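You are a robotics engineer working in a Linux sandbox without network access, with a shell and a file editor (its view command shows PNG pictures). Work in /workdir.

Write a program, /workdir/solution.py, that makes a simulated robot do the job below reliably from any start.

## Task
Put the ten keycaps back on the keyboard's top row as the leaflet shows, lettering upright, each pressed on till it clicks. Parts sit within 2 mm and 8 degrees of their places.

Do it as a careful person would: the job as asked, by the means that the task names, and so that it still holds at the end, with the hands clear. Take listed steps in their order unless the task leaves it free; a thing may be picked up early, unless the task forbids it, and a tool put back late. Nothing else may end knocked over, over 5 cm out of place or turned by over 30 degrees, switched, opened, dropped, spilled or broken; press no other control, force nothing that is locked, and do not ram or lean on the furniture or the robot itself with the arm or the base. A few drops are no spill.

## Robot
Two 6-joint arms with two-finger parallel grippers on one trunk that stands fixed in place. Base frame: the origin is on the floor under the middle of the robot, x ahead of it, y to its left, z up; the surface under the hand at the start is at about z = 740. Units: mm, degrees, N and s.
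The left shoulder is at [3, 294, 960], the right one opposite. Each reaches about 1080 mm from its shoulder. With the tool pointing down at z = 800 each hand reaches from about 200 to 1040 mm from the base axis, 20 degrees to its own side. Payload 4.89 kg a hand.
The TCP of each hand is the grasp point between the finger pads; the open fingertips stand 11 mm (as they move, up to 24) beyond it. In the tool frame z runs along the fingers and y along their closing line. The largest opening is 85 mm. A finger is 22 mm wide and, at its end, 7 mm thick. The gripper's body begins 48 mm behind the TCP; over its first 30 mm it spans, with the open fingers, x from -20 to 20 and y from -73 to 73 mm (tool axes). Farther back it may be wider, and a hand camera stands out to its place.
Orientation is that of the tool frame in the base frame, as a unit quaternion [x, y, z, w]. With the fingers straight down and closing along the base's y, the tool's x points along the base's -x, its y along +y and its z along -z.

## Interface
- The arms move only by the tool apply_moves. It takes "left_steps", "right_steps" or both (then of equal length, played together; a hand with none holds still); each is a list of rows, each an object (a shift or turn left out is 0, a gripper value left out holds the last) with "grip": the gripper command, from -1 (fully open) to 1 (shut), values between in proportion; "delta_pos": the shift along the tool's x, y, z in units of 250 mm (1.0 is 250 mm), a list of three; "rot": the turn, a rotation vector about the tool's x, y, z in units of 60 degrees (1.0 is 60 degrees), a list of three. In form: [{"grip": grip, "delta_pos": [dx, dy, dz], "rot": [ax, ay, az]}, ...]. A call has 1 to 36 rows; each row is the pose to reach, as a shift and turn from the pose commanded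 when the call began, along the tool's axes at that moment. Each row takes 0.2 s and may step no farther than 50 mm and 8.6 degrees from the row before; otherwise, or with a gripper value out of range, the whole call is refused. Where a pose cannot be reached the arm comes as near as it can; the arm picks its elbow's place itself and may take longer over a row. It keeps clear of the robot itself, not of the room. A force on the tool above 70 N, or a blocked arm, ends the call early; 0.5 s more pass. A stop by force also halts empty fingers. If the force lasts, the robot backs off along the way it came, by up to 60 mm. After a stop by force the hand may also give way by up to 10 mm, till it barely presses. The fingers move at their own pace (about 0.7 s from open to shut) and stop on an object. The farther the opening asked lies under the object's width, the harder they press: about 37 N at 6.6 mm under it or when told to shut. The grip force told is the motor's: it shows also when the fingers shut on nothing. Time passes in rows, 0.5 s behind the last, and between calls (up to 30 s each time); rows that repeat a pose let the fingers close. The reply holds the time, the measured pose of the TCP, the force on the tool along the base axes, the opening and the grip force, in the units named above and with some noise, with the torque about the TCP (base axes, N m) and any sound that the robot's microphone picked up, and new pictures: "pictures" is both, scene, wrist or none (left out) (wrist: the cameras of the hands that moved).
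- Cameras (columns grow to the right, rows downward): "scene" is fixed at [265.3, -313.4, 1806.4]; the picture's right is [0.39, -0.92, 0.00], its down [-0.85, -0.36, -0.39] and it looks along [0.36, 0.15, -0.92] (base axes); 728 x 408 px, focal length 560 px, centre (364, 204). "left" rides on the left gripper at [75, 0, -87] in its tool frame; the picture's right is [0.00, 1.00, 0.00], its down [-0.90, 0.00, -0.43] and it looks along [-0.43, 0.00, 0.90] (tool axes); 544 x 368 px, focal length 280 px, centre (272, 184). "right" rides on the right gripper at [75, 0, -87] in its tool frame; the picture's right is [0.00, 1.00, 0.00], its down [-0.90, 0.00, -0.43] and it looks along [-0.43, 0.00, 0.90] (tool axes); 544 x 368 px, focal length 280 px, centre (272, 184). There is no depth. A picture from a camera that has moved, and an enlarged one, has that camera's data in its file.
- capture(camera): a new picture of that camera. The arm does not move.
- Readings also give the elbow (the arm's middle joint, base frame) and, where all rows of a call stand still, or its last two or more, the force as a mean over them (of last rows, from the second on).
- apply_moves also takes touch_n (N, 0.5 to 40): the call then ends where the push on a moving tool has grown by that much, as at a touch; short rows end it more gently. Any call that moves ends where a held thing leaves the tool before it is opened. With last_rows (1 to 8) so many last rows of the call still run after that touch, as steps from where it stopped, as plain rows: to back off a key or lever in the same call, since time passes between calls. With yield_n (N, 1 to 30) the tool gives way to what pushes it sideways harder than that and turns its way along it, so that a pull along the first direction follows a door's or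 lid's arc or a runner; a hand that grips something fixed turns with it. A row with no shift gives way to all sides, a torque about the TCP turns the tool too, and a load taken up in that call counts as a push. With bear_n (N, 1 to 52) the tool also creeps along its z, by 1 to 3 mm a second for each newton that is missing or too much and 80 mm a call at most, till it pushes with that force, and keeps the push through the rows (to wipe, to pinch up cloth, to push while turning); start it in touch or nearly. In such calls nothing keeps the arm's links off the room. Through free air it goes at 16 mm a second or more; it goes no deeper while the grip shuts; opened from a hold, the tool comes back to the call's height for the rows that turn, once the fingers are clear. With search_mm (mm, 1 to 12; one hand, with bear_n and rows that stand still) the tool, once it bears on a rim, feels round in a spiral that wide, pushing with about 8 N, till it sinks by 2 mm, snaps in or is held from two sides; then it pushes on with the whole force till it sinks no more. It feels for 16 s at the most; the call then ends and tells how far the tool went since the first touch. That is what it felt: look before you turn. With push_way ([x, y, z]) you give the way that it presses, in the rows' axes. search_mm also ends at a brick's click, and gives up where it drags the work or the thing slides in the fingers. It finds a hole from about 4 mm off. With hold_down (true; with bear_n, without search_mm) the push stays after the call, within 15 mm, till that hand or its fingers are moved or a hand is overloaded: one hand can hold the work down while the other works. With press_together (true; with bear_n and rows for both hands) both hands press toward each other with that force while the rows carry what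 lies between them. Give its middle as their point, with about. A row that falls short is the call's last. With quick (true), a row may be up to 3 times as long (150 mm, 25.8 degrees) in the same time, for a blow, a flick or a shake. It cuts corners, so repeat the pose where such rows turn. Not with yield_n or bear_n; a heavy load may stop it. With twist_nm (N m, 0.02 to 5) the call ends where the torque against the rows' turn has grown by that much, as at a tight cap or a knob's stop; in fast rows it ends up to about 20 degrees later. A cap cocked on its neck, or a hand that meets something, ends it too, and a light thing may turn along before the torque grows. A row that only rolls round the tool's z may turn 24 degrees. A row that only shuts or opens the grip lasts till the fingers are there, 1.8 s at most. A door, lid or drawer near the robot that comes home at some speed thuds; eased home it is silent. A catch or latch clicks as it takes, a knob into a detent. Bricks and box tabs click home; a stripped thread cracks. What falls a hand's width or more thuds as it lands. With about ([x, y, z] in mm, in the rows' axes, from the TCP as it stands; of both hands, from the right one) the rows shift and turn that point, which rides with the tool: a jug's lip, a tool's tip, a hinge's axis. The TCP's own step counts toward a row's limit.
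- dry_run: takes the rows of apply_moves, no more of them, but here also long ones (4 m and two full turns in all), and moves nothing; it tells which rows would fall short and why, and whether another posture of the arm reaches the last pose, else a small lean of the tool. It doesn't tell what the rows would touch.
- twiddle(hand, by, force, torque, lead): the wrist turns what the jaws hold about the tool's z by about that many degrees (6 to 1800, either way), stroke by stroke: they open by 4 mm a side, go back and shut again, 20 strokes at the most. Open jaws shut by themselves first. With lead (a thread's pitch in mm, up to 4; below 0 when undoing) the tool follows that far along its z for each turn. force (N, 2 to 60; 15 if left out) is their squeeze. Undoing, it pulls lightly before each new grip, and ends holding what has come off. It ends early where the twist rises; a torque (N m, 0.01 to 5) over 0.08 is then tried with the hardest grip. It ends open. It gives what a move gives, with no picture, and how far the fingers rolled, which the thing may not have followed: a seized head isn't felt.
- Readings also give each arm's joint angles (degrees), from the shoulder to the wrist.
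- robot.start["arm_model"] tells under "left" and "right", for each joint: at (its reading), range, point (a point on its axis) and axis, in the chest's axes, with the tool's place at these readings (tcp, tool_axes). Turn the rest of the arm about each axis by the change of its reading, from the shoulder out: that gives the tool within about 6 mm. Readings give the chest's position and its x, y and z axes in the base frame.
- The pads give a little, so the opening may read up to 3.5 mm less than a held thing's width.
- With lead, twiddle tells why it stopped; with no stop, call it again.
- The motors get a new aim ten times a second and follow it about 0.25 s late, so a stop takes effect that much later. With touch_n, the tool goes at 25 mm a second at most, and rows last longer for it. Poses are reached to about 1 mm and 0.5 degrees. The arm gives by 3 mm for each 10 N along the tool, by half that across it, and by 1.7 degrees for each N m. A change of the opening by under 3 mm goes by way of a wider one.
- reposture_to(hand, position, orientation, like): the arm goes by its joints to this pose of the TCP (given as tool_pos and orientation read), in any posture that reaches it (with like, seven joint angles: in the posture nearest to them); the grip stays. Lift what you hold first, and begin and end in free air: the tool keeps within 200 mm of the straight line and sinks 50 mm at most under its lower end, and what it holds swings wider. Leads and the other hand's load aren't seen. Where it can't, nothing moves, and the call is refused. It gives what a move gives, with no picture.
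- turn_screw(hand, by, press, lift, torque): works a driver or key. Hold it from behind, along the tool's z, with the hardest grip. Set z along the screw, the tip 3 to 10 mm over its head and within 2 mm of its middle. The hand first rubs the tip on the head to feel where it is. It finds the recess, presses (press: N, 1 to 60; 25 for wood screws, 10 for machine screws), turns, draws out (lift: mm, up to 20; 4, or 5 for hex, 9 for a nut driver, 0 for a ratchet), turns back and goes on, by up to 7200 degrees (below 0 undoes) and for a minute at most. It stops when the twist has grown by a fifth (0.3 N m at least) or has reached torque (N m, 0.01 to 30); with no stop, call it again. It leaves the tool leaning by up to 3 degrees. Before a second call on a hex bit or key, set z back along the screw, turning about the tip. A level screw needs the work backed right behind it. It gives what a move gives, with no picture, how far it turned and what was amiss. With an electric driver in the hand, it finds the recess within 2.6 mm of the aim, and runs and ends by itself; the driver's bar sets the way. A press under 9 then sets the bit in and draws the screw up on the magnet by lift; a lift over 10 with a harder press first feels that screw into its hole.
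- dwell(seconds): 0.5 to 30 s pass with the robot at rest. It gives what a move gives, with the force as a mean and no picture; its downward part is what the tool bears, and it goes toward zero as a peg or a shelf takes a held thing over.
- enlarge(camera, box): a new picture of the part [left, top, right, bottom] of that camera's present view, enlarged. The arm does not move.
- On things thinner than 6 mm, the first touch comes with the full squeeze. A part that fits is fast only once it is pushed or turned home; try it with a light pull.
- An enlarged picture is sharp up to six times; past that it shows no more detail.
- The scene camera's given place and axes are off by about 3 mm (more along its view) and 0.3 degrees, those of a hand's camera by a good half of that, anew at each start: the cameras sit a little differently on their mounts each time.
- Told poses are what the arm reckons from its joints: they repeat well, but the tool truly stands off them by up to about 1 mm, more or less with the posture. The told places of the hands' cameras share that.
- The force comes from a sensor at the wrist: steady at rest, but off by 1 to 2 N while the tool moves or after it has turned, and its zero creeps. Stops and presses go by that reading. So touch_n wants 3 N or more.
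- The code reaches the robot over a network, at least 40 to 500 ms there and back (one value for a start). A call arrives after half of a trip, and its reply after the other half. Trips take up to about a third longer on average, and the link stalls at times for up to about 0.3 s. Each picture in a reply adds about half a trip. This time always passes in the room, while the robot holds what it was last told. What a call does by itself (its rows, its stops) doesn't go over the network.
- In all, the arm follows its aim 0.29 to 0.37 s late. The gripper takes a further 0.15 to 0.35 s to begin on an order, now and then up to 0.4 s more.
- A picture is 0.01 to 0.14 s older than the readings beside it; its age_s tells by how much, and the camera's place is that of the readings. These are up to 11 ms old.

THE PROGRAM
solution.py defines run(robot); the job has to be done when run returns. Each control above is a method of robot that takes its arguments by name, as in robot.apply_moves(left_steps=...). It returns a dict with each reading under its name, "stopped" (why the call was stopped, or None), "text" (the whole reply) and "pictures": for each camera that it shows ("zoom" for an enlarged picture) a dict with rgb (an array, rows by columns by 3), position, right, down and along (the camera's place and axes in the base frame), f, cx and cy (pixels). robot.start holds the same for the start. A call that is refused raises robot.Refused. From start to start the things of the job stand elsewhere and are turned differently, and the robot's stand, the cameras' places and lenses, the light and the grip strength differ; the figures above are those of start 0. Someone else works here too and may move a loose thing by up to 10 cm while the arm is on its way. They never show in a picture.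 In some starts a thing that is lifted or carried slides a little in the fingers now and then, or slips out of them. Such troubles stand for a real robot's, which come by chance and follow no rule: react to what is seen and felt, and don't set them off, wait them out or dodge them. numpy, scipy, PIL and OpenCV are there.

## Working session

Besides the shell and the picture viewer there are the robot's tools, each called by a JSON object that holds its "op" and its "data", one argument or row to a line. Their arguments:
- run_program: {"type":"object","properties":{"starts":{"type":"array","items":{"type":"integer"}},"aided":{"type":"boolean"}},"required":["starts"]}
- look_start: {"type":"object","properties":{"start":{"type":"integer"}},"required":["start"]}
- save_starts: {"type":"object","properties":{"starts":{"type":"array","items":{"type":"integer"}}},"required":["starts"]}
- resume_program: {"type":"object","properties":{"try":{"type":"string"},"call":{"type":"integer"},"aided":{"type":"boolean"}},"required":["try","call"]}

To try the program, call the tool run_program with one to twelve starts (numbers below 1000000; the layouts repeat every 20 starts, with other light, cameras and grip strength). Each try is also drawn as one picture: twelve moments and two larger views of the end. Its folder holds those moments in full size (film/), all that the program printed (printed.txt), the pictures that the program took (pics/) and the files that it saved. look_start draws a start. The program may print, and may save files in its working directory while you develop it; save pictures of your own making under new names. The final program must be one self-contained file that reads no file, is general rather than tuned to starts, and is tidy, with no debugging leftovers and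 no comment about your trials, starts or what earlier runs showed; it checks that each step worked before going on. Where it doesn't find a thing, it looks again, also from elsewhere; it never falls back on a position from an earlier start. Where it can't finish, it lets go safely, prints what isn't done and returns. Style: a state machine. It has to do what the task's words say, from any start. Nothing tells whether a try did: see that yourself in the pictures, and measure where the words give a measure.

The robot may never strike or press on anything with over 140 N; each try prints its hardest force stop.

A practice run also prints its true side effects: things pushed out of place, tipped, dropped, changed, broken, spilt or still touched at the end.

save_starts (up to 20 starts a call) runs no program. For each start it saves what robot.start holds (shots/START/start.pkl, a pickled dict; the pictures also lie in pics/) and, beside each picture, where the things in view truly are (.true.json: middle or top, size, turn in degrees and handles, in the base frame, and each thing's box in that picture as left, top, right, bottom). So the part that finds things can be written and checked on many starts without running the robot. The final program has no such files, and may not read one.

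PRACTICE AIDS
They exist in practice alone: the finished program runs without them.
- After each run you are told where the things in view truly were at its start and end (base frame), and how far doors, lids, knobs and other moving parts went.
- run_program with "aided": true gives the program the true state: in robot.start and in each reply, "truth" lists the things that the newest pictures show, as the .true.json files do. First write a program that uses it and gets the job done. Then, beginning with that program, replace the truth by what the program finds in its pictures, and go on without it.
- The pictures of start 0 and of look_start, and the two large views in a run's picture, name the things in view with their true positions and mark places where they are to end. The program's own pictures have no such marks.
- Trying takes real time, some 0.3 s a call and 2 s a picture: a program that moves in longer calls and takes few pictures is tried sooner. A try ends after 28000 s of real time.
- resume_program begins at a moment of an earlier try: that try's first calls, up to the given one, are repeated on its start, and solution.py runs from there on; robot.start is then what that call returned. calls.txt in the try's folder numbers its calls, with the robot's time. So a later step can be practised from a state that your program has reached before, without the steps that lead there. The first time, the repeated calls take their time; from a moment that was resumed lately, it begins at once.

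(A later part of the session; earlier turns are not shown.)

{"op": "look_start", "data": {
  "start": 7
}}

```text
time_s: 0.0
left_tool_pos: [651.6, 135.7, 1011.7]
left_orientation: [0.0, 1.0, 0.0, 0.0]
left_wrist_force: [0.0, 0.0, 0.0]
left_moment: [0.0, 0.0, 0.0]
left_finger_gap: 85.1
left_grasp_force: 0.1
left_joint angles: [13.9, 22.6, 0.0, 82.0, 104.6, 90.0, 13.9]
left_elbow: [216.9, 374.0, 1352.0]
right_tool_pos: [584.1, -362.6, 1048.9]
right_orientation: [0.0, 1.0, -0.002, 0.001]
right_wrist_force: [0.0, 0.0, 0.0]
right_moment: [0.0, 0.0, 0.0]
right_finger_gap: 85.1
right_grasp_force: 0.0
right_joint angles: [-8.4, 3.9, 0.0, 99.9, 103.9, 90.1, -8.4]
right_elbow: [90.1, -417.1, 1383.9]
chest position: [0.1, 0.1, 959.8]
chest axes: [[1.0, 0.0004, 0.0], [-0.0004, 1.0, 0.0], [0.0, 0.0, 1.0]]
pictures: runs/002_start7/pics/000_scene.png, runs/002_start7/pics/000_right.png, runs/002_start7/pics/000_left.png
```

```bash
cd /workdir; python3 -c "
from PIL import Image
for g in range(2):
    im=Image.new('RGB',(544*4,368*5))
    for i in range(10):
        for j,c in enumerate(['right','left']):
            im.paste(Image.open(f'shots/{g*10+i}/pics/000_{c}.png'),((i%2*2+j)*544,(i//2)*368))
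    im.save(f'v/wr{g}.png')
"
```

```text
(no output)
```

View /workdir/runs/002_start7/pics/000_scene.png

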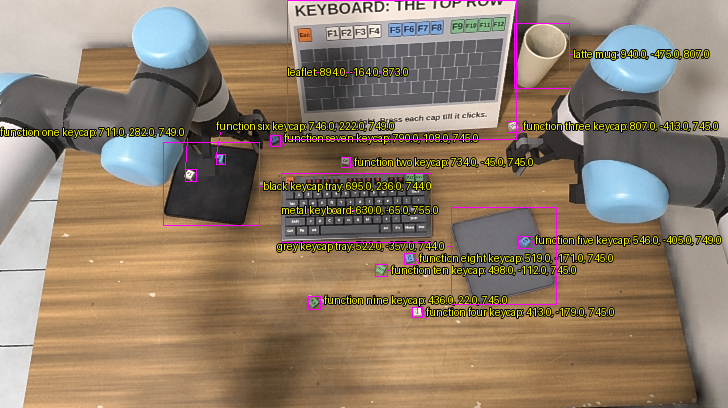

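View /workdir/v/wr0.png

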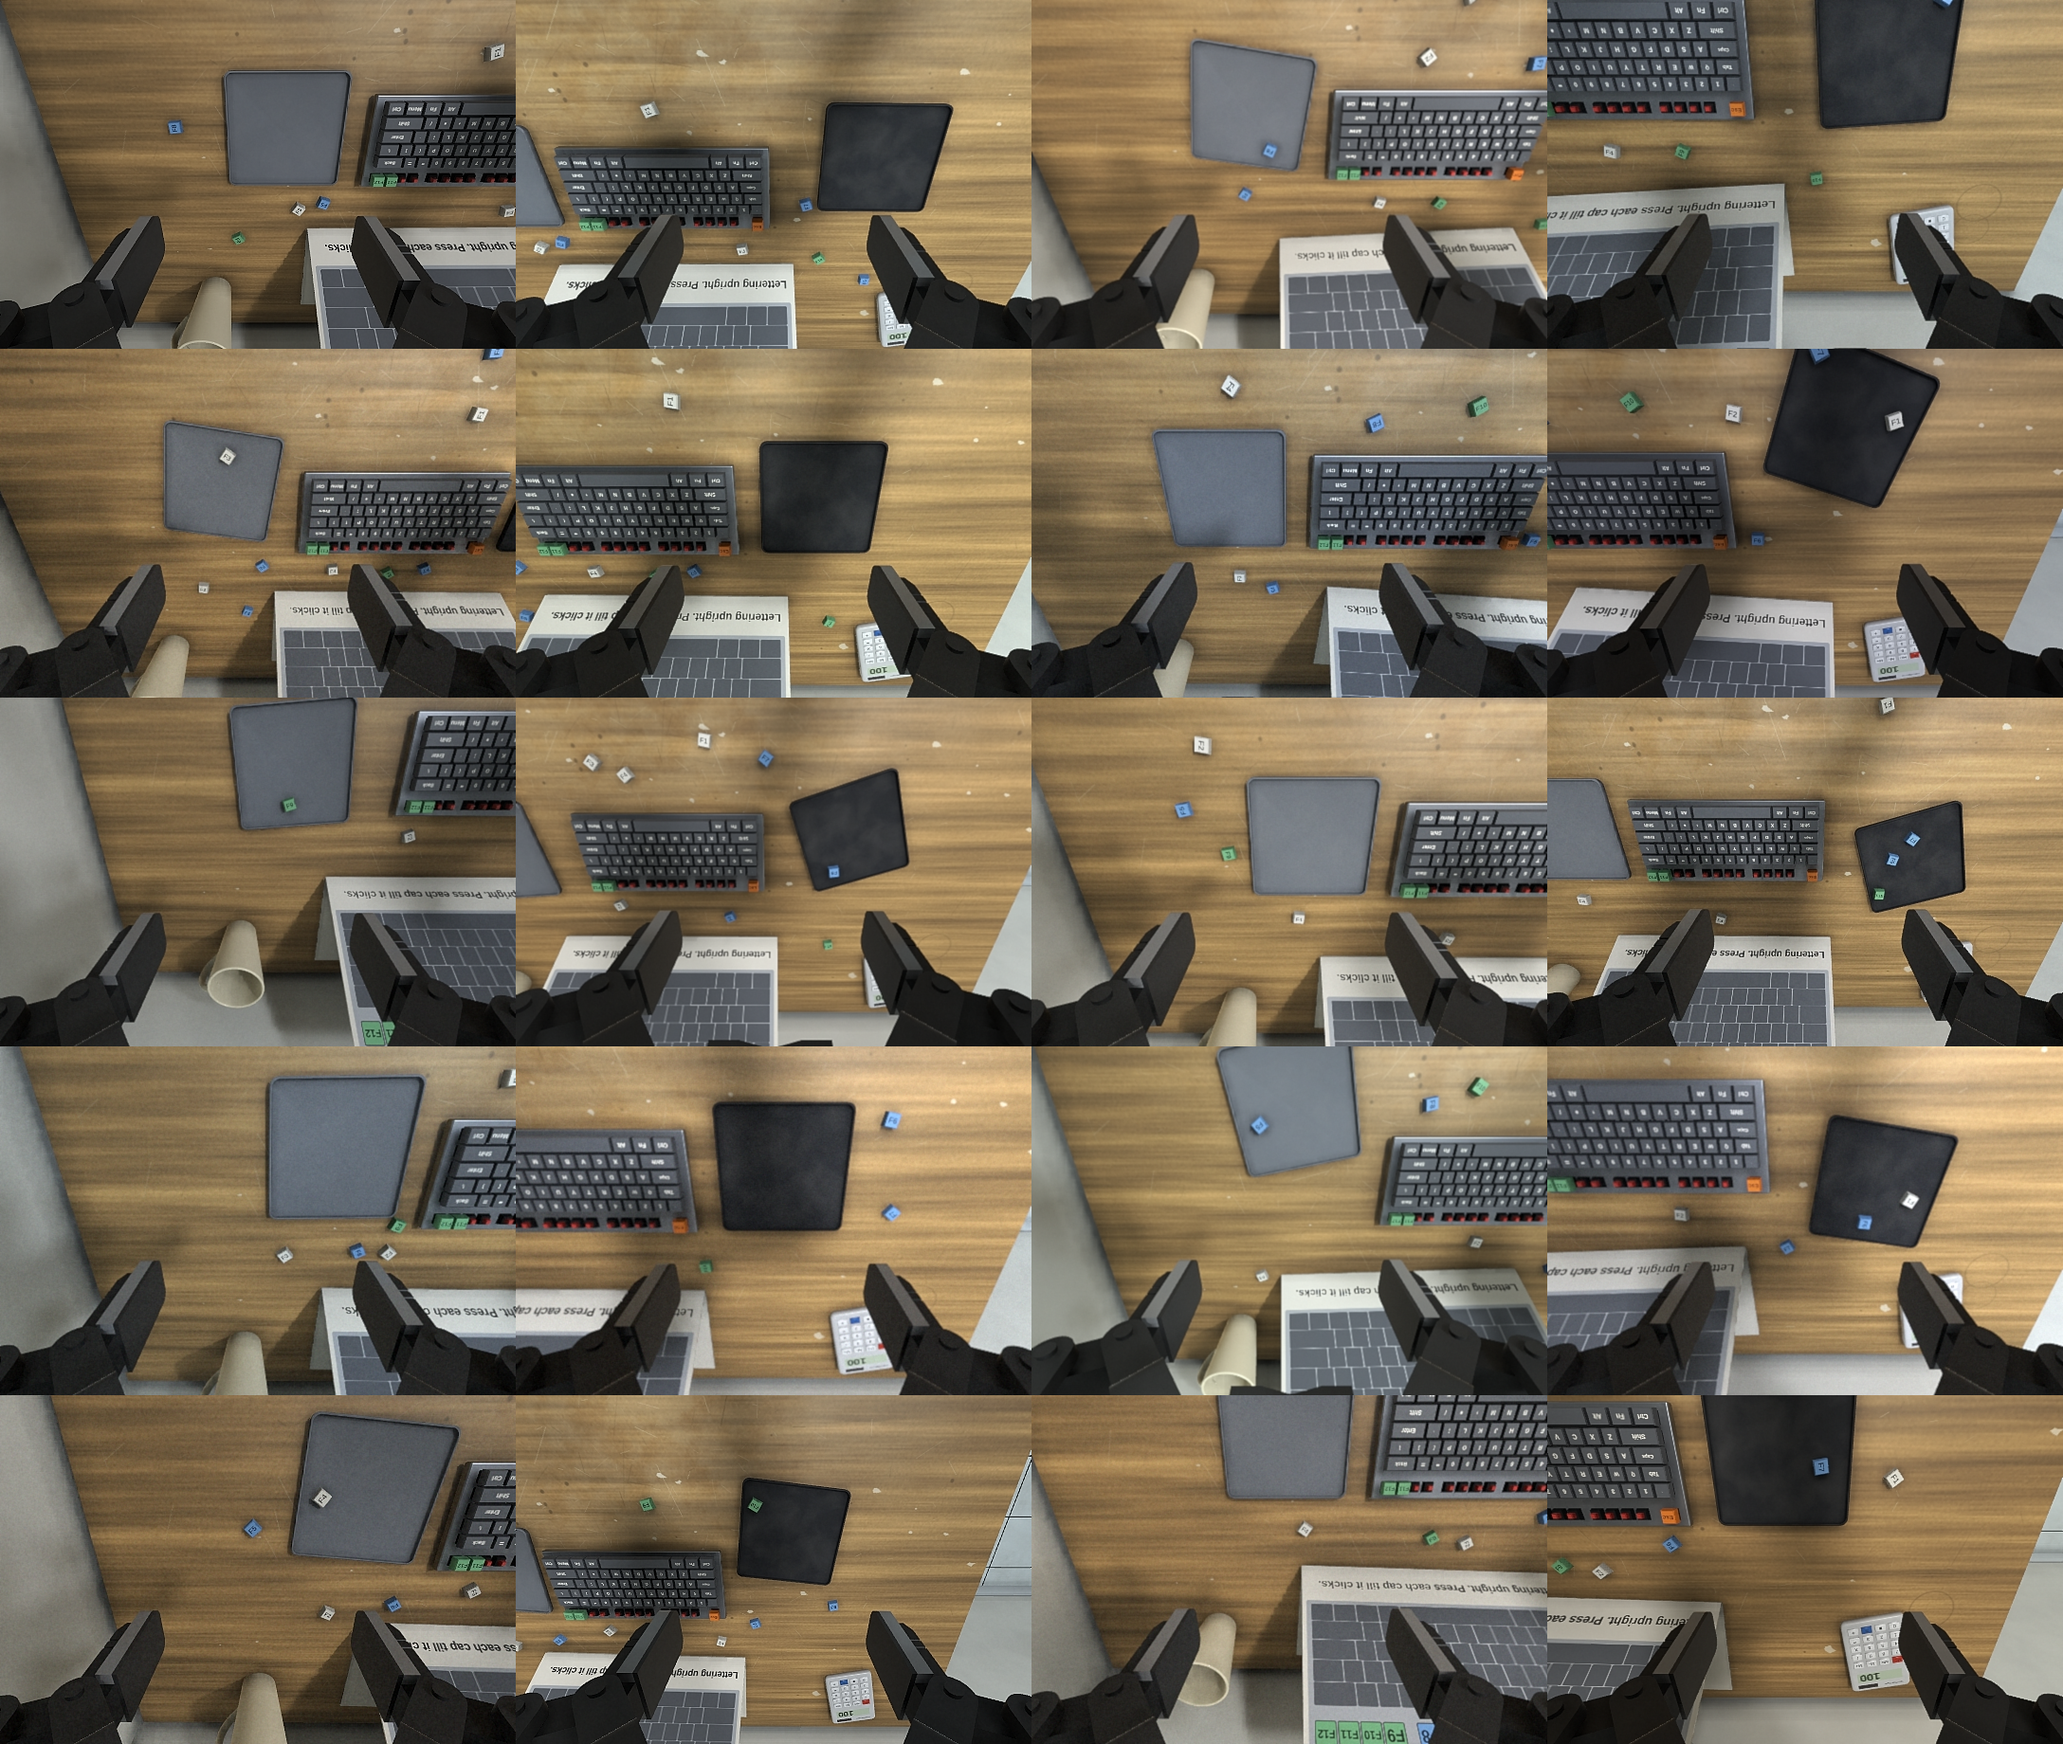

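```bash
mkdir -p /workdir/dev; cd /workdir; cat > dev/base.py <<'EOF'
import numpy as np, pickle, time
from scipy.spatial.transform import Rotation as Rot

DOWN = np.diag([-1.0, 1.0, -1.0])
def down(yaw, pitch=0.0):
    return Rot.from_euler('z', yaw, degrees=True).as_matrix() @ DOWN @ Rot.from_euler('y', pitch, degrees=True).as_matrix()

class R:
    def __init__(s, robot):
        s.r = robot; s.last = robot.start; s.n = 0
    def pose(s, h):
        return np.array(s.last[h+'_tool_pos'], float), Rot.from_quat(s.last[h+'_orientation']).as_matrix()
    def move(s, h, p, M=None, grip=None, step=40, astep=8, hold=0, **kw):
        p0, M0 = s.pose(h)
        if M is None: M = M0
        d = M0.T @ (np.array(p, float) - p0); rv = Rot.from_matrix(M0.T @ M).as_rotvec(degrees=True)
        n = int(max(1, np.ceil(np.linalg.norm(d)/step), np.ceil(np.linalg.norm(rv)/astep)))
        rows = []
        for i in range(1, n+1):
            row = {'delta_pos': list(d*i/n/250), 'rot': list(rv*i/n/60)}
            if grip is not None: row['grip'] = grip
            rows.append(row)
        rows += [rows[-1]]*hold
        s.last = s.r.apply_moves(**{h+'_steps': rows}, **kw)
        return s.last
    def grip(s, h, g):
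        s.last = s.r.apply_moves(**{h+'_steps': [{'grip': g}]})
        return s.last
    def show(s, h, tag=''):
        l = s.last
        print(tag, 't', l['time_s'], l[h+'_tool_pos'], l[h+'_orientation'], 'F', l[h+'_wrist_force'], 'gap', l[h+'_finger_gap'], l[h+'_grasp_force'], 'stop', l['stopped'], {k:v for k,v in l.items() if not k.startswith(('left','right','chest','text','pictures','truth','time_s','stopped'))})
    def save(s, name, o):
        pickle.dump(o, open(name+'.pkl', 'wb'))
EOF
cat dev/base.py > solution.py; cat >> solution.py <<'EOF'
def run(robot):
    r = R(robot)
    tr = {t['name']: t for t in robot.start['truth']}
    print(robot.start['truth'][:2])
    kb = np.array(tr['metal keyboard']['centre'])
    t0=time.time()
    o = r.move('right', [550,-500,1050]); r.show('right')
    o = r.move('left', [kb[0]+55+40, kb[1], 900], down(0)); r.show('left')
    print(o['text'])
    o = robot.capture(camera='left'); print(o['text'], time.time()-t0); r.save('a0', o)
    o = robot.enlarge(camera='left', box=[72,60,472,330]); print(o['text'], time.time()-t0); r.save('a1', o)
    print({k:(v.shape if k=='rgb' else v) for k,v in o['pictures']['zoom'].items()})
    o = r.move('left', [kb[0]+55+75, kb[1]+90, 810], down(0)); r.show('left')
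    o = robot.capture(camera='left'); r.save('a2', o)
    o = robot.enlarge(camera='left', box=[172,0,372,140]); r.save('a3', o)
    print({k:(v.shape if k=='rgb' else v) for k,v in o['pictures']['zoom'].items()})
    o = r.move('left', [kb[0]+55+20, kb[1]-90, 810], down(0)); r.show('left')
    o = robot.capture(camera='left'); r.save('a4', o)
    o = robot.enlarge(camera='left', box=[172,100,372,240]); r.save('a5', o)
    o = robot.enlarge(camera='left', box=[232,150,312,210]); r.save('a6', o)
    print({k:(v.shape if k=='rgb' else v) for k,v in o['pictures']['zoom'].items()})
    c = np.array(tr['function one keycap']['centre'])
    o = r.move('left', [kb[0]+55+20, kb[1]-90, 850], down(0)); r.show('left')
    o = r.move('left', [c[0], c[1], 850], down(0)); r.show('left')
    o = r.move('left', [c[0], c[1], 800], down(0), grip=0.0); r.show('left')
    o = robot.capture(camera='left'); r.save('a7', o)
    o = robot.enlarge(camera='left', box=[212,150,332,240]); r.save('a8', o)
    for g in [0.3,0.5,0.6,0.7,0.8,0.9,1.0]:
        r.grip('left', g); r.show('left', str(g))
    o = robot.capture(camera='left'); r.save('a9', o)
    print(time.time()-t0)
EOF
```

```text
(no output)
```

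{"op": "run_program", "data": {
  "starts": [0],
  "aided": true
}}

```text
start 0: the program ran to its end; ended at 25 s after 24 calls; force stops 0; side effects: none; picture: runs/003_start0/film.png
truly, at the start (base frame, mm): function one keycap middle [559.0, -124.0, 745.0], turned -163.0 degrees; function two keycap middle [487.0, -397.0, 745.0], turned 40.0 degrees; function three keycap middle [797.0, -360.0, 745.0], turned 147.0 degrees; function four keycap middle [800.0, -11.0, 745.0], turned -79.0 degrees; function five keycap middle [785.0, -319.0, 745.0], turned -109.0 degrees; function six keycap middle [872.0, 211.0, 745.0], turned 179.0 degrees; function seven keycap middle [709.0, 95.0, 745.0], turned -162.0 degrees; function eight keycap middle [657.0, -546.0, 745.0], turned -176.0 degrees; function nine keycap middle [858.0, -462.0, 745.0], turned 29.0 degrees; function ten keycap middle [821.0, 123.0, 745.0], turned 125.0 degrees; grey keycap tray middle [665.0, -387.0, 744.0], turned -90.0 degrees; black keycap tray middle [635.0, 199.0, 744.0], turned -91.0 degrees; metal keyboard middle [680.0, -115.0, 755.0], turned -90.0 degrees; latte mug middle [990.0, -525.0, 807.0], turned -60.0 degrees; leaflet middle [931.0, -131.0, 873.0], turned -90.0 degrees
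truly, at the end (base frame, mm): function one keycap middle [559.0, -124.0, 745.0], turned -163.0 degrees; function two keycap middle [487.0, -397.0, 745.0], turned 40.0 degrees; function three keycap middle [797.0, -360.0, 745.0], turned 147.0 degrees; function four keycap middle [800.0, -11.0, 745.0], turned -79.0 degrees; function five keycap middle [785.0, -319.0, 745.0], turned -109.0 degrees; function six keycap middle [872.0, 211.0, 745.0], turned 179.0 degrees; function seven keycap middle [709.0, 95.0, 745.0], turned -162.0 degrees; function eight keycap middle [657.0, -546.0, 745.0], turned -176.0 degrees; function nine keycap middle [858.0, -462.0, 745.0], turned 29.0 degrees; function ten keycap middle [821.0, 123.0, 745.0], turned 125.0 degrees; metal keyboard middle [680.0, -115.0, 755.0], turned -90.0 degrees; grey keycap tray middle [665.0, -387.0, 744.0], turned -90.0 degrees; black keycap tray middle [635.0, 199.0, 744.0], turned -91.0 degrees; leaflet middle [931.0, -131.0, 873.0], turned -90.0 degrees

right_moment: [0.05, -0.01, 0.0]
right_finger_gap: 85.1
right_grasp_force: 0.0
right_joint angles: [-24.9, -0.3, 0.0, 104.0, 103.7, 90.0, -24.9]
right_elbow: [60.9, -413.0, 1385.1]
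left joints allow a turn about the tool's z of: [200.0, -140.0]
chest position: [-0.1, -0.0, 960.0]
chest axes: [[1.0, -0.0001, 0.0], [0.0001, 1.0, 0.0001], [0.0, -0.0001, 1.0]]
taken 2.3201682567596436
1.36 times; it has an f, cx and cy of its own 2.701368808746338
{'position': array([ 700.1, -114.4,  987.4]), 'right': array([1.2e-03, 1.0e+00, 4.0e-04]), 'down': array([ 0.904 , -0.0013,  0.4276]), 'along': array([ 4.276e-01, -1.000e-04, -9.040e-01]), 'f': 380.6, 'cx': 272.0, 'cy': 169.0, 'age_s': 0.035, 'rgb': (368, 544, 3)}
 t 5.8 [810.5, -25.4, 809.8] [0.0, 1.0, -0.001, 0.0] F [-0.5, -0.3, -0.4] gap 85.1 0.1 stop None {}
{'position': array([735.9, -24.6, 896.5]), 'right': array([ 1.e-03,  1.e+00, -4.e-04]), 'down': array([ 9.037e-01, -8.000e-04,  4.281e-01]), 'along': array([ 4.281e-01, -8.000e-04, -9.037e-01]), 'f': 735.6, 'cx': 272.0, 'cy': 483.7, 'age_s': 0.045, 'rgb': (368, 544, 3)}
 t 8.2 [761.9, -178.0, 808.6] [0.0, 1.0, 0.0, 0.001] F [0.3, -0.2, -0.1] gap 85.1 0.0 stop None {}
{'position': array([ 687. , -177.2,  895.7]), 'right': array([ 1.5e-03,  1.0e+00, -6.0e-04]), 'down': array([ 0.9035, -0.0011,  0.4285]), 'along': array([ 0.4285, -0.0012, -0.9035]), 'f': 1716.4, 'cx': 272.0, 'cy': 208.5, 'age_s': 0.046, 'rgb': (368, 544, 3)}
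 t 9.8 [760.4, -180.2, 814.4] [0.0, 1.0, -0.002, 0.003] F [0.1, -0.1, 0.0] gap 85.1 0.1 stop None {}
 t 11.9 [558.6, -124.3, 850.0] [0.0, 1.0, -0.002, 0.003] F [0.3, 0.4, 0.0] gap 85.1 0.1 stop None {}
 t 13.7 [558.7, -124.6, 799.9] [0.0, 1.0, 0.004, -0.002] F [1.2, 1.0, -0.1] gap 42.5 0.0 stop None {}
0.3 t 15.5 [558.7, -124.6, 800.0] [0.0, 1.0, 0.004, -0.002] F [1.2, 0.5, -0.1] gap 29.5 0.1 stop None {}
0.5 t 16.9 [558.7, -124.6, 800.0] [0.0, 1.0, 0.004, -0.002] F [1.5, 0.5, -0.1] gap 21.6 0.0 stop None {}
0.6 t 18.2 [558.7, -124.6, 800.0] [0.0, 1.0, 0.004, -0.002] F [1.1, 0.4, -0.3] gap 16.4 0.2 stop None {}
0.7 t 19.8 [558.7, -124.6, 800.0] [0.0, 1.0, 0.004, -0.002] F [1.0, 0.7, -0.2] gap 12.4 0.1 stop None {}
0.8 t 21.0 [558.7, -124.6, 800.0] [0.0, 1.0, 0.004, -0.002] F [0.9, 0.1, -0.2] gap 8.5 0.1 stop None {}
0.9 t 22.8 [558.7, -124.6, 800.0] [0.0, 1.0, 0.004, -0.002] F [1.1, 0.2, -0.4] gap 3.6 0.0 stop None {}
1.0 t 24.4 [558.7, -124.6, 800.0] [0.0, 1.0, 0.004, -0.002] F [0.8, 0.0, -0.3] gap 0.0 29.7 stop None {}
13.823446035385132
```

```bash
cd /workdir; ls -R runs/003_start0 | head -60; cat runs/003_start0/printed.txt | head -60; cat runs/003_start0/calls.txt
```

```text
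runs/003_start0:
a0.pkl
a1.pkl
a2.pkl
a3.pkl
a4.pkl
a5.pkl
a6.pkl
a7.pkl
a8.pkl
a9.pkl
calls.txt
film
film.png
pics
printed.txt
solution.py

runs/003_start0/film:
00_0s.png
01_0s.png
02_6s.png
03_6s.png
04_12s.png
05_12s.png
06_18s.png
07_18s.png
08_24s.png
09_24s.png
10_25s.png
11_25s.png

runs/003_start0/pics:
000_left.json
000_left.png
000_right.json
000_right.png
000_scene.json
000_scene.png
003_left.json
003_left.png
004_zoom.json
004_zoom.png
007_left.json
007_left.png
008_zoom.json
008_zoom.png
010_left.json
010_left.png
011_zoom.json
011_zoom.png
012_zoom.json
012_zoom.png
017_left.json
017_left.png
018_zoom.json
018_zoom.png
028_left.json
028_left.png
[{'name': 'function one keycap', 'centre': [559.0, -124.0, 745.0], 'size': [18.0, 18.0, 10.0], 'yaw': -163.0, 'tilt': 0, 'foot_top_z': [740.0, 750.0]}, {'name': 'function two keycap', 'centre': [487.0, -397.0, 745.0], 'size': [18.0, 18.0, 10.0], 'yaw': 40.0, 'tilt': 0, 'foot_top_z': [740.0, 750.0]}]
 t 1.5 [549.7, -500.0, 1050.1] [0.0, 1.0, 0.001, 0.001] F [0.1, 0.2, -0.4] gap 85.1 0.0 stop None {}
 t 3.8 [774.6, -114.8, 900.6] [0.0, 1.0, 0.0, 0.0] F [0.2, 0.4, 0.8] gap 85.1 0.0 stop None {}
time_s: 3.8
left_tool_pos: [774.6, -114.8, 900.6]
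left_orientation: [0.0, 1.0, 0.0, 0.0]
left_wrist_force: [0.2, 0.4, 0.8]
left_moment: [-0.08, 0.01, 0.01]
left_finger_gap: 85.1
left_grasp_force: 0.0
left_joint angles: [28.2, 67.0, 0.0, 20.5, 87.5, 90.0, 28.2]
left_elbow: [401.9, 228.9, 1126.1]
right_tool_pos: [550.1, -499.9, 1050.2]
right_orientation: [0.0, 1.0, 0.0, 0.0]
right_wrist_force: [0.0, -0.3, 0.2]
right_moment: [0.05, -0.01, 0.0]
right_finger_gap: 85.1
right_grasp_force: 0.0
right_joint angles: [-24.9, -0.3, 0.0, 104.0, 103.7, 90.0, -24.9]
right_elbow: [60.9, -413.0, 1385.1]
left joints allow a turn about the tool's z of: [200.0, -140.0]
chest position: [-0.1, -0.0, 960.0]
chest axes: [[1.0, -0.0001, 0.0], [0.0001, 1.0, 0.0001], [0.0, -0.0001, 1.0]]
taken 2.3201682567596436
1.36 times; it has an f, cx and cy of its own 2.701368808746338
{'position': array([ 700.1, -114.4,  987.4]), 'right': array([1.2e-03, 1.0e+00, 4.0e-04]), 'down': array([ 0.904 , -0.0013,  0.4276]), 'along': array([ 4.276e-01, -1.000e-04, -9.040e-01]), 'f': 380.6, 'cx': 272.0, 'cy': 169.0, 'age_s': 0.035, 'rgb': (368, 544, 3)}
 t 5.8 [810.5, -25.4, 809.8] [0.0, 1.0, -0.001, 0.0] F [-0.5, -0.3, -0.4] gap 85.1 0.1 stop None {}
{'position': array([735.9, -24.6, 896.5]), 'right': array([ 1.e-03,  1.e+00, -4.e-04]), 'down': array([ 9.037e-01, -8.000e-04,  4.281e-01]), 'along': array([ 4.281e-01, -8.000e-04, -9.037e-01]), 'f': 735.6, 'cx': 272.0, 'cy': 483.7, 'age_s': 0.045, 'rgb': (368, 544, 3)}
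 t 8.2 [761.9, -178.0, 808.6] [0.0, 1.0, 0.0, 0.001] F [0.3, -0.2, -0.1] gap 85.1 0.0 stop None {}
{'position': array([ 687. , -177.2,  895.7]), 'right': array([ 1.5e-03,  1.0e+00, -6.0e-04]), 'down': array([ 0.9035, -0.0011,  0.4285]), 'along': array([ 0.4285, -0.0012, -0.9035]), 'f': 1716.4, 'cx': 272.0, 'cy': 208.5, 'age_s': 0.046, 'rgb': (368, 544, 3)}
 t 9.8 [760.4, -180.2, 814.4] [0.0, 1.0, -0.002, 0.003] F [0.1, -0.1, 0.0] gap 85.1 0.1 stop None {}
 t 11.9 [558.6, -124.3, 850.0] [0.0, 1.0, -0.002, 0.003] F [0.3, 0.4, 0.0] gap 85.1 0.1 stop None {}
 t 13.7 [558.7, -124.6, 799.9] [0.0, 1.0, 0.004, -0.002] F [1.2, 1.0, -0.1] gap 42.5 0.0 stop None {}
0.3 t 15.5 [558.7, -124.6, 800.0] [0.0, 1.0, 0.004, -0.002] F [1.2, 0.5, -0.1] gap 29.5 0.1 stop None {}
0.5 t 16.9 [558.7, -124.6, 800.0] [0.0, 1.0, 0.004, -0.002] F [1.5, 0.5, -0.1] gap 21.6 0.0 stop None {}
0.6 t 18.2 [558.7, -124.6, 800.0] [0.0, 1.0, 0.004, -0.002] F [1.1, 0.4, -0.3] gap 16.4 0.2 stop None {}
0.7 t 19.8 [558.7, -124.6, 800.0] [0.0, 1.0, 0.004, -0.002] F [1.0, 0.7, -0.2] gap 12.4 0.1 stop None {}
0.8 t 21.0 [558.7, -124.6, 800.0] [0.0, 1.0, 0.004, -0.002] F [0.9, 0.1, -0.2] gap 8.5 0.1 stop None {}
0.9 t 22.8 [558.7, -124.6, 800.0] [0.0, 1.0, 0.004, -0.002] F [1.1, 0.2, -0.4] gap 3.6 0.0 stop None {}
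1.0 t 24.4 [558.7, -124.6, 800.0] [0.0, 1.0, 0.004, -0.002] F [0.8, 0.0, -0.3] gap 0.0 29.7 stop None {}
13.823446035385132
1 1.5 s apply_moves
2 3.8 s apply_moves
3 4.0 s capture
4 4.2 s enlarge
5 5.8 s apply_moves
6 6.0 s capture
7 6.2 s enlarge
8 8.2 s apply_moves
9 8.3 s capture
10 8.6 s enlarge
11 8.8 s enlarge
12 9.8 s apply_moves
13 11.9 s apply_moves
14 13.7 s apply_moves
15 13.8 s capture
16 14.1 s enlarge
17 15.5 s apply_moves
18 16.9 s apply_moves
19 18.2 s apply_moves
20 19.8 s apply_moves
21 21.0 s apply_moves
22 22.8 s apply_moves
23 24.4 s apply_moves
24 24.5 s capture
```

View /workdir/runs/003_start0/film.png

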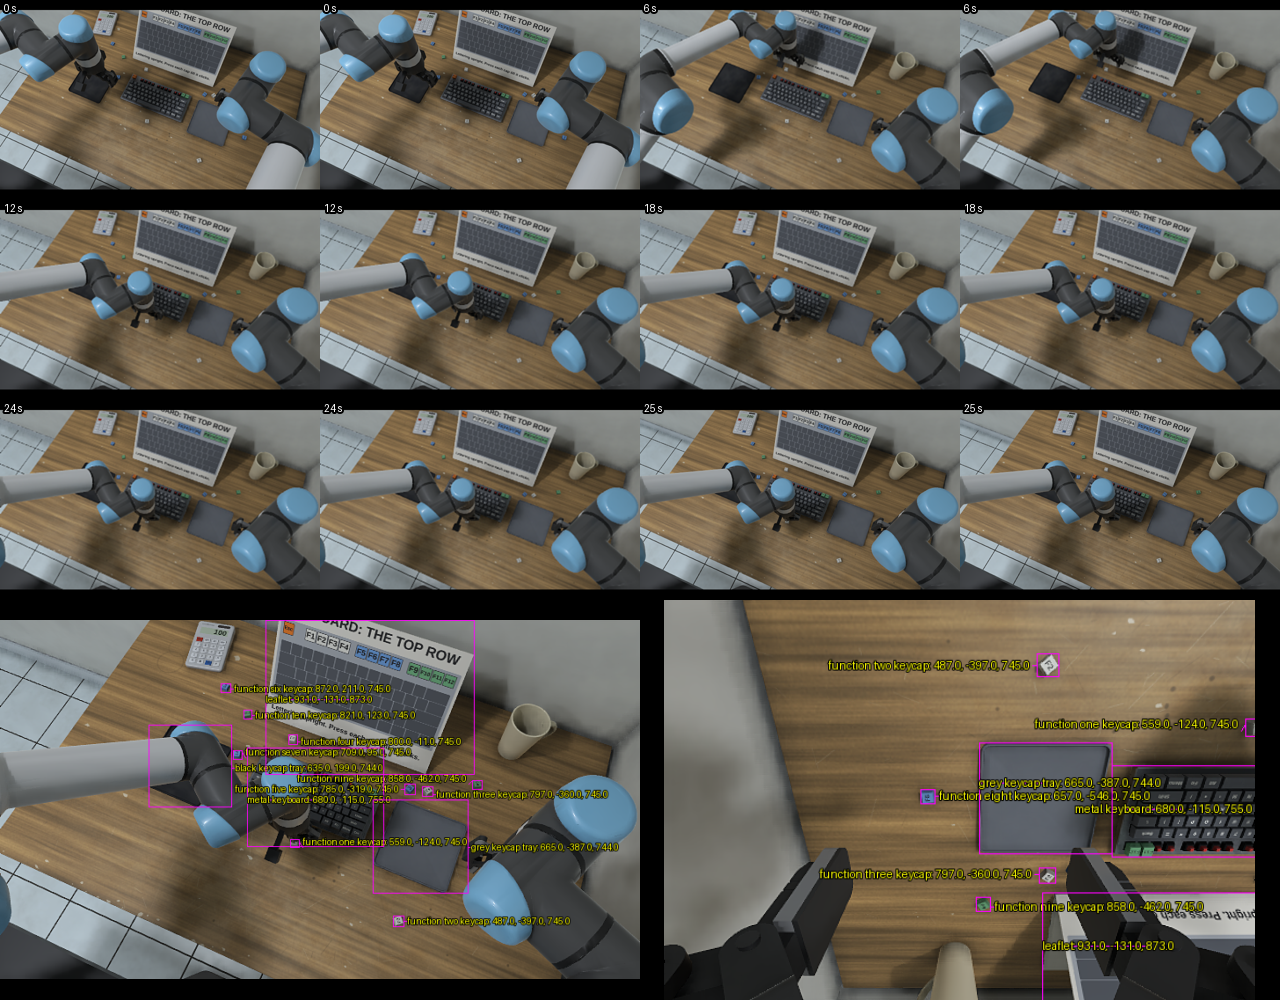

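```bash
cd /workdir; cat > dev/mont.py <<'EOF'
import sys
from PIL import Image
out=sys.argv[1]; cols=int(sys.argv[2]); fs=sys.argv[3:]
ims=[Image.open(f).convert('RGB') for f in fs]
w=max(i.width for i in ims); h=max(i.height for i in ims)
im=Image.new('RGB',(w*cols,h*((len(ims)+cols-1)//cols)))
for k,i in enumerate(ims): im.paste(i,((k%cols)*w,(k//cols)*h))
im.save(out)
EOF
p=runs/003_start0/pics; python3 dev/mont.py v/a.png 3 $p/003_left.png $p/004_zoom.png $p/007_left.png $p/008_zoom.png $p/010_left.png $p/011_zoom.png $p/012_zoom.png $p/017_left.png $p/018_zoom.png $p/028_left.png
```

```text
(no output)
```

View /workdir/v/a.png

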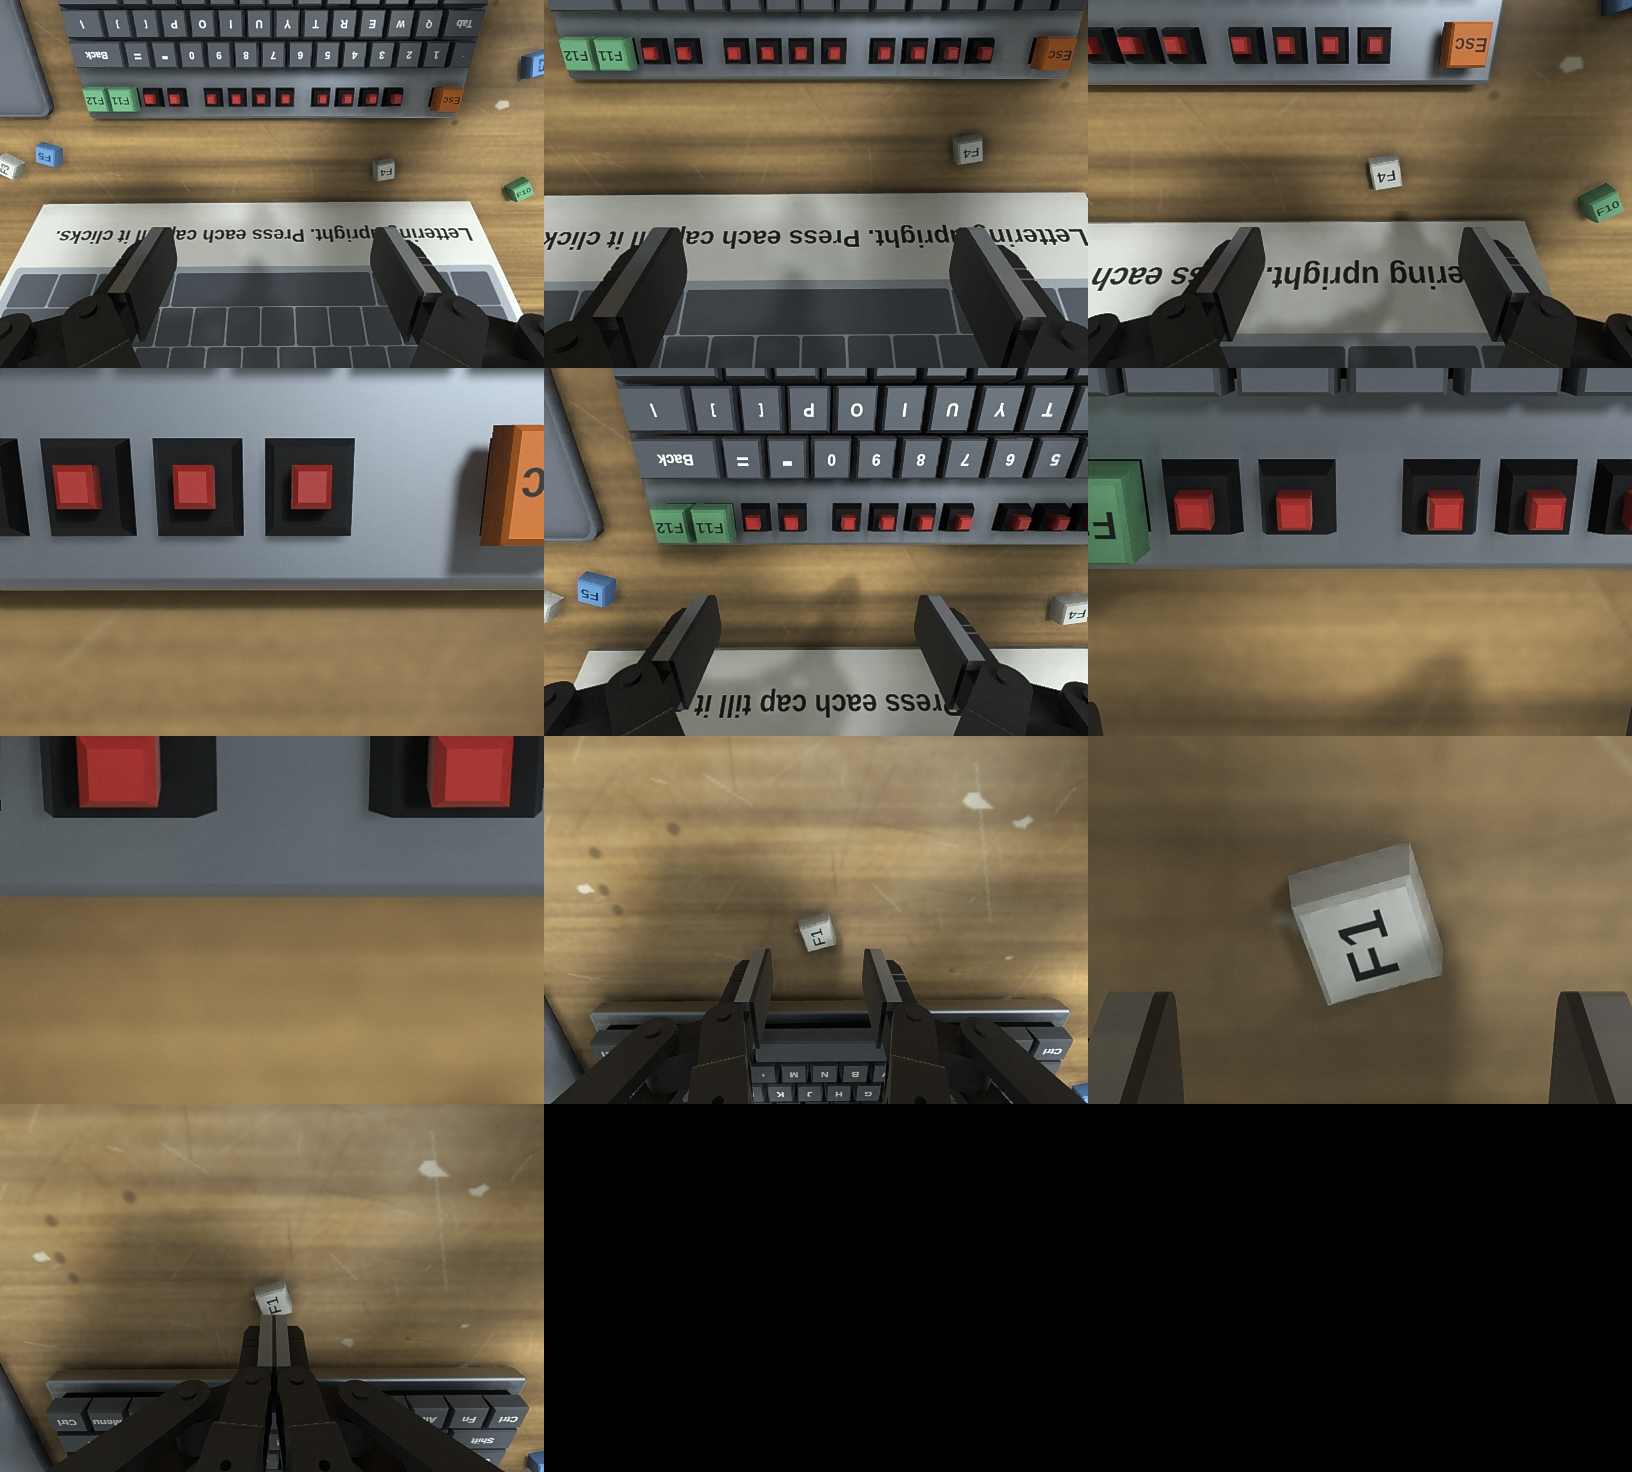

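```bash
cd /workdir; cat > dev/geo.py <<'EOF'
import numpy as np, cv2, pickle, json
from PIL import Image
def load(path):
    d=json.load(open(path+'.json')); d={k:(np.array(v,float) if isinstance(v,list) else v) for k,v in d.items()}
    d['rgb']=np.array(Image.open(path+'.png').convert('RGB')); return d
def proj(c,P):
    q=np.asarray(P,float)-c['position']; z=q@c['along']
    return np.stack([c['cx']+c['f']*(q@c['right'])/z, c['cy']+c['f']*(q@c['down'])/z],-1)
def ray(c,uv):
    uv=np.asarray(uv,float)
    return c['along']+((uv[...,0]-c['cx'])/c['f'])[...,None]*c['right']+((uv[...,1]-c['cy'])/c['f'])[...,None]*c['down']
def onz(c,uv,z):
    r=ray(c,uv); return c['position']+r*((z-c['position'][2])/r[...,2])[...,None]
def rect(c,x0,y0,z,w,h,res,off=0.5):
    # image: up=+x, right=-y
    j,i=np.meshgrid(np.arange(int(w/res)),np.arange(int(h/res)))
    P=np.stack([x0+h/2-(i+.5)*res,y0+w/2-(j+.5)*res,np.full(i.shape,z)],-1)
    uv=(proj(c,P)-off).astype(np.float32)
    return cv2.remap(c['rgb'],uv[...,0],uv[...,1],cv2.INTER_CUBIC)
EOF
python3 -c "
import sys; sys.path.insert(0,'dev')
from geo import *
p='runs/003_start0/pics/'
for n in ['003_left','004_zoom','007_left','008_zoom','010_left','011_zoom']:
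    c=load(p+n); im=c['rgb'].astype(int)
    m=((im[...,0]>1.9*im[...,1])&(im[...,0]>90)&(im[...,2]>0.7*im[...,1])).astype(np.uint8)
    k,l,st,ce=cv2.connectedComponentsWithStats(m)
    print(n,c['position'])
    for z in [762,766]:
        print(z,[ (tuple(onz(c,ce[i]+.5,z)[:2].round(1).tolist()),int(st[i,4])) for i in range(1,k) if st[i,4]>20])
c=load(p+'010_left')
Image.fromarray(rect(c,725,-180,770,160,80,0.1)).save('v/a.png')
c=load(p+'008_zoom')
Image.fromarray(rect(c,738,-20,765,80,40,0.05)).save('v/b.png')
"
```

```text
003_left [ 700.2 -114.5  987.1]
762 [((733.3, -209.1), 104), ((733.3, -190.1), 96), ((733.3, -161.3), 85), ((733.4, -142.1), 82), ((733.4, -123.0), 76), ((733.4, -103.8), 85), ((733.5, -74.5), 71), ((733.6, -55.4), 78), ((733.7, -36.3), 75), ((733.7, -16.4), 53)]
766 [((732.7, -207.4), 104), ((732.7, -188.8), 96), ((732.7, -160.5), 85), ((732.9, -141.6), 82), ((732.9, -122.8), 76), ((732.8, -104.0), 85), ((732.9, -75.3), 71), ((733.0, -56.4), 78), ((733.1, -37.7), 75), ((733.1, -18.2), 53)]
004_zoom [ 700.1 -114.4  987.4]
762 [((733.5, -209.3), 166), ((733.6, -190.2), 154), ((733.5, -161.4), 150), ((733.5, -142.0), 147), ((733.5, -123.1), 143), ((733.5, -103.7), 135), ((733.5, -74.8), 138), ((733.4, -55.4), 127), ((733.4, -35.8), 109), ((733.7, -16.3), 87)]
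766 [((733.0, -207.6), 166), ((733.0, -188.8), 154), ((732.9, -160.5), 150), ((732.9, -141.5), 147), ((732.9, -123.0), 143), ((732.9, -103.8), 135), ((732.9, -75.5), 138), ((732.8, -56.4), 127), ((732.8, -37.2), 109), ((733.1, -18.0), 87)]
007_left [735.9 -24.5 896.5]
762 [((733.5, -124.9), 272), ((733.4, -105.3), 282), ((733.5, -76.3), 263), ((733.5, -56.7), 269), ((733.5, -37.4), 263), ((733.6, -17.9), 248), ((735.2, -141.6), 35)]
766 [((733.5, -121.9), 272), ((733.5, -102.9), 282), ((733.5, -74.7), 263), ((733.6, -55.7), 269), ((733.6, -37.0), 263), ((733.6, -18.1), 248), ((735.2, -138.1), 35)]
008_zoom [735.9 -24.6 896.5]
762 [((733.5, -56.8), 1830), ((733.5, -37.5), 1756), ((733.5, -18.1), 1716)]
766 [((733.5, -55.9), 1830), ((733.5, -37.1), 1756), ((733.6, -18.3), 1716)]
010_left [ 686.8 -177.3  895.7]
762 [((734.0, -121.9), 182), ((734.0, -102.4), 169), ((734.0, -209.3), 186), ((734.0, -189.9), 185), ((734.1, -160.9), 171), ((734.1, -141.4), 187), ((734.3, -72.9), 139), ((734.9, -52.8), 86)]
766 [((732.6, -123.5), 182), ((732.6, -104.7), 169), ((732.6, -208.3), 186), ((732.6, -189.5), 185), ((732.7, -161.4), 171), ((732.7, -142.5), 187), ((732.8, -76.0), 139), ((733.4, -56.5), 86)]
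011_zoom [ 686.9 -177.2  895.7]
762 [((734.3, -209.1), 1170), ((734.2, -160.8), 1137), ((734.1, -141.3), 1130), ((734.3, -190.0), 1102)]
766 [((732.9, -208.2), 1170), ((732.8, -161.3), 1137), ((732.7, -142.4), 1130), ((732.8, -189.7), 1102)]
```

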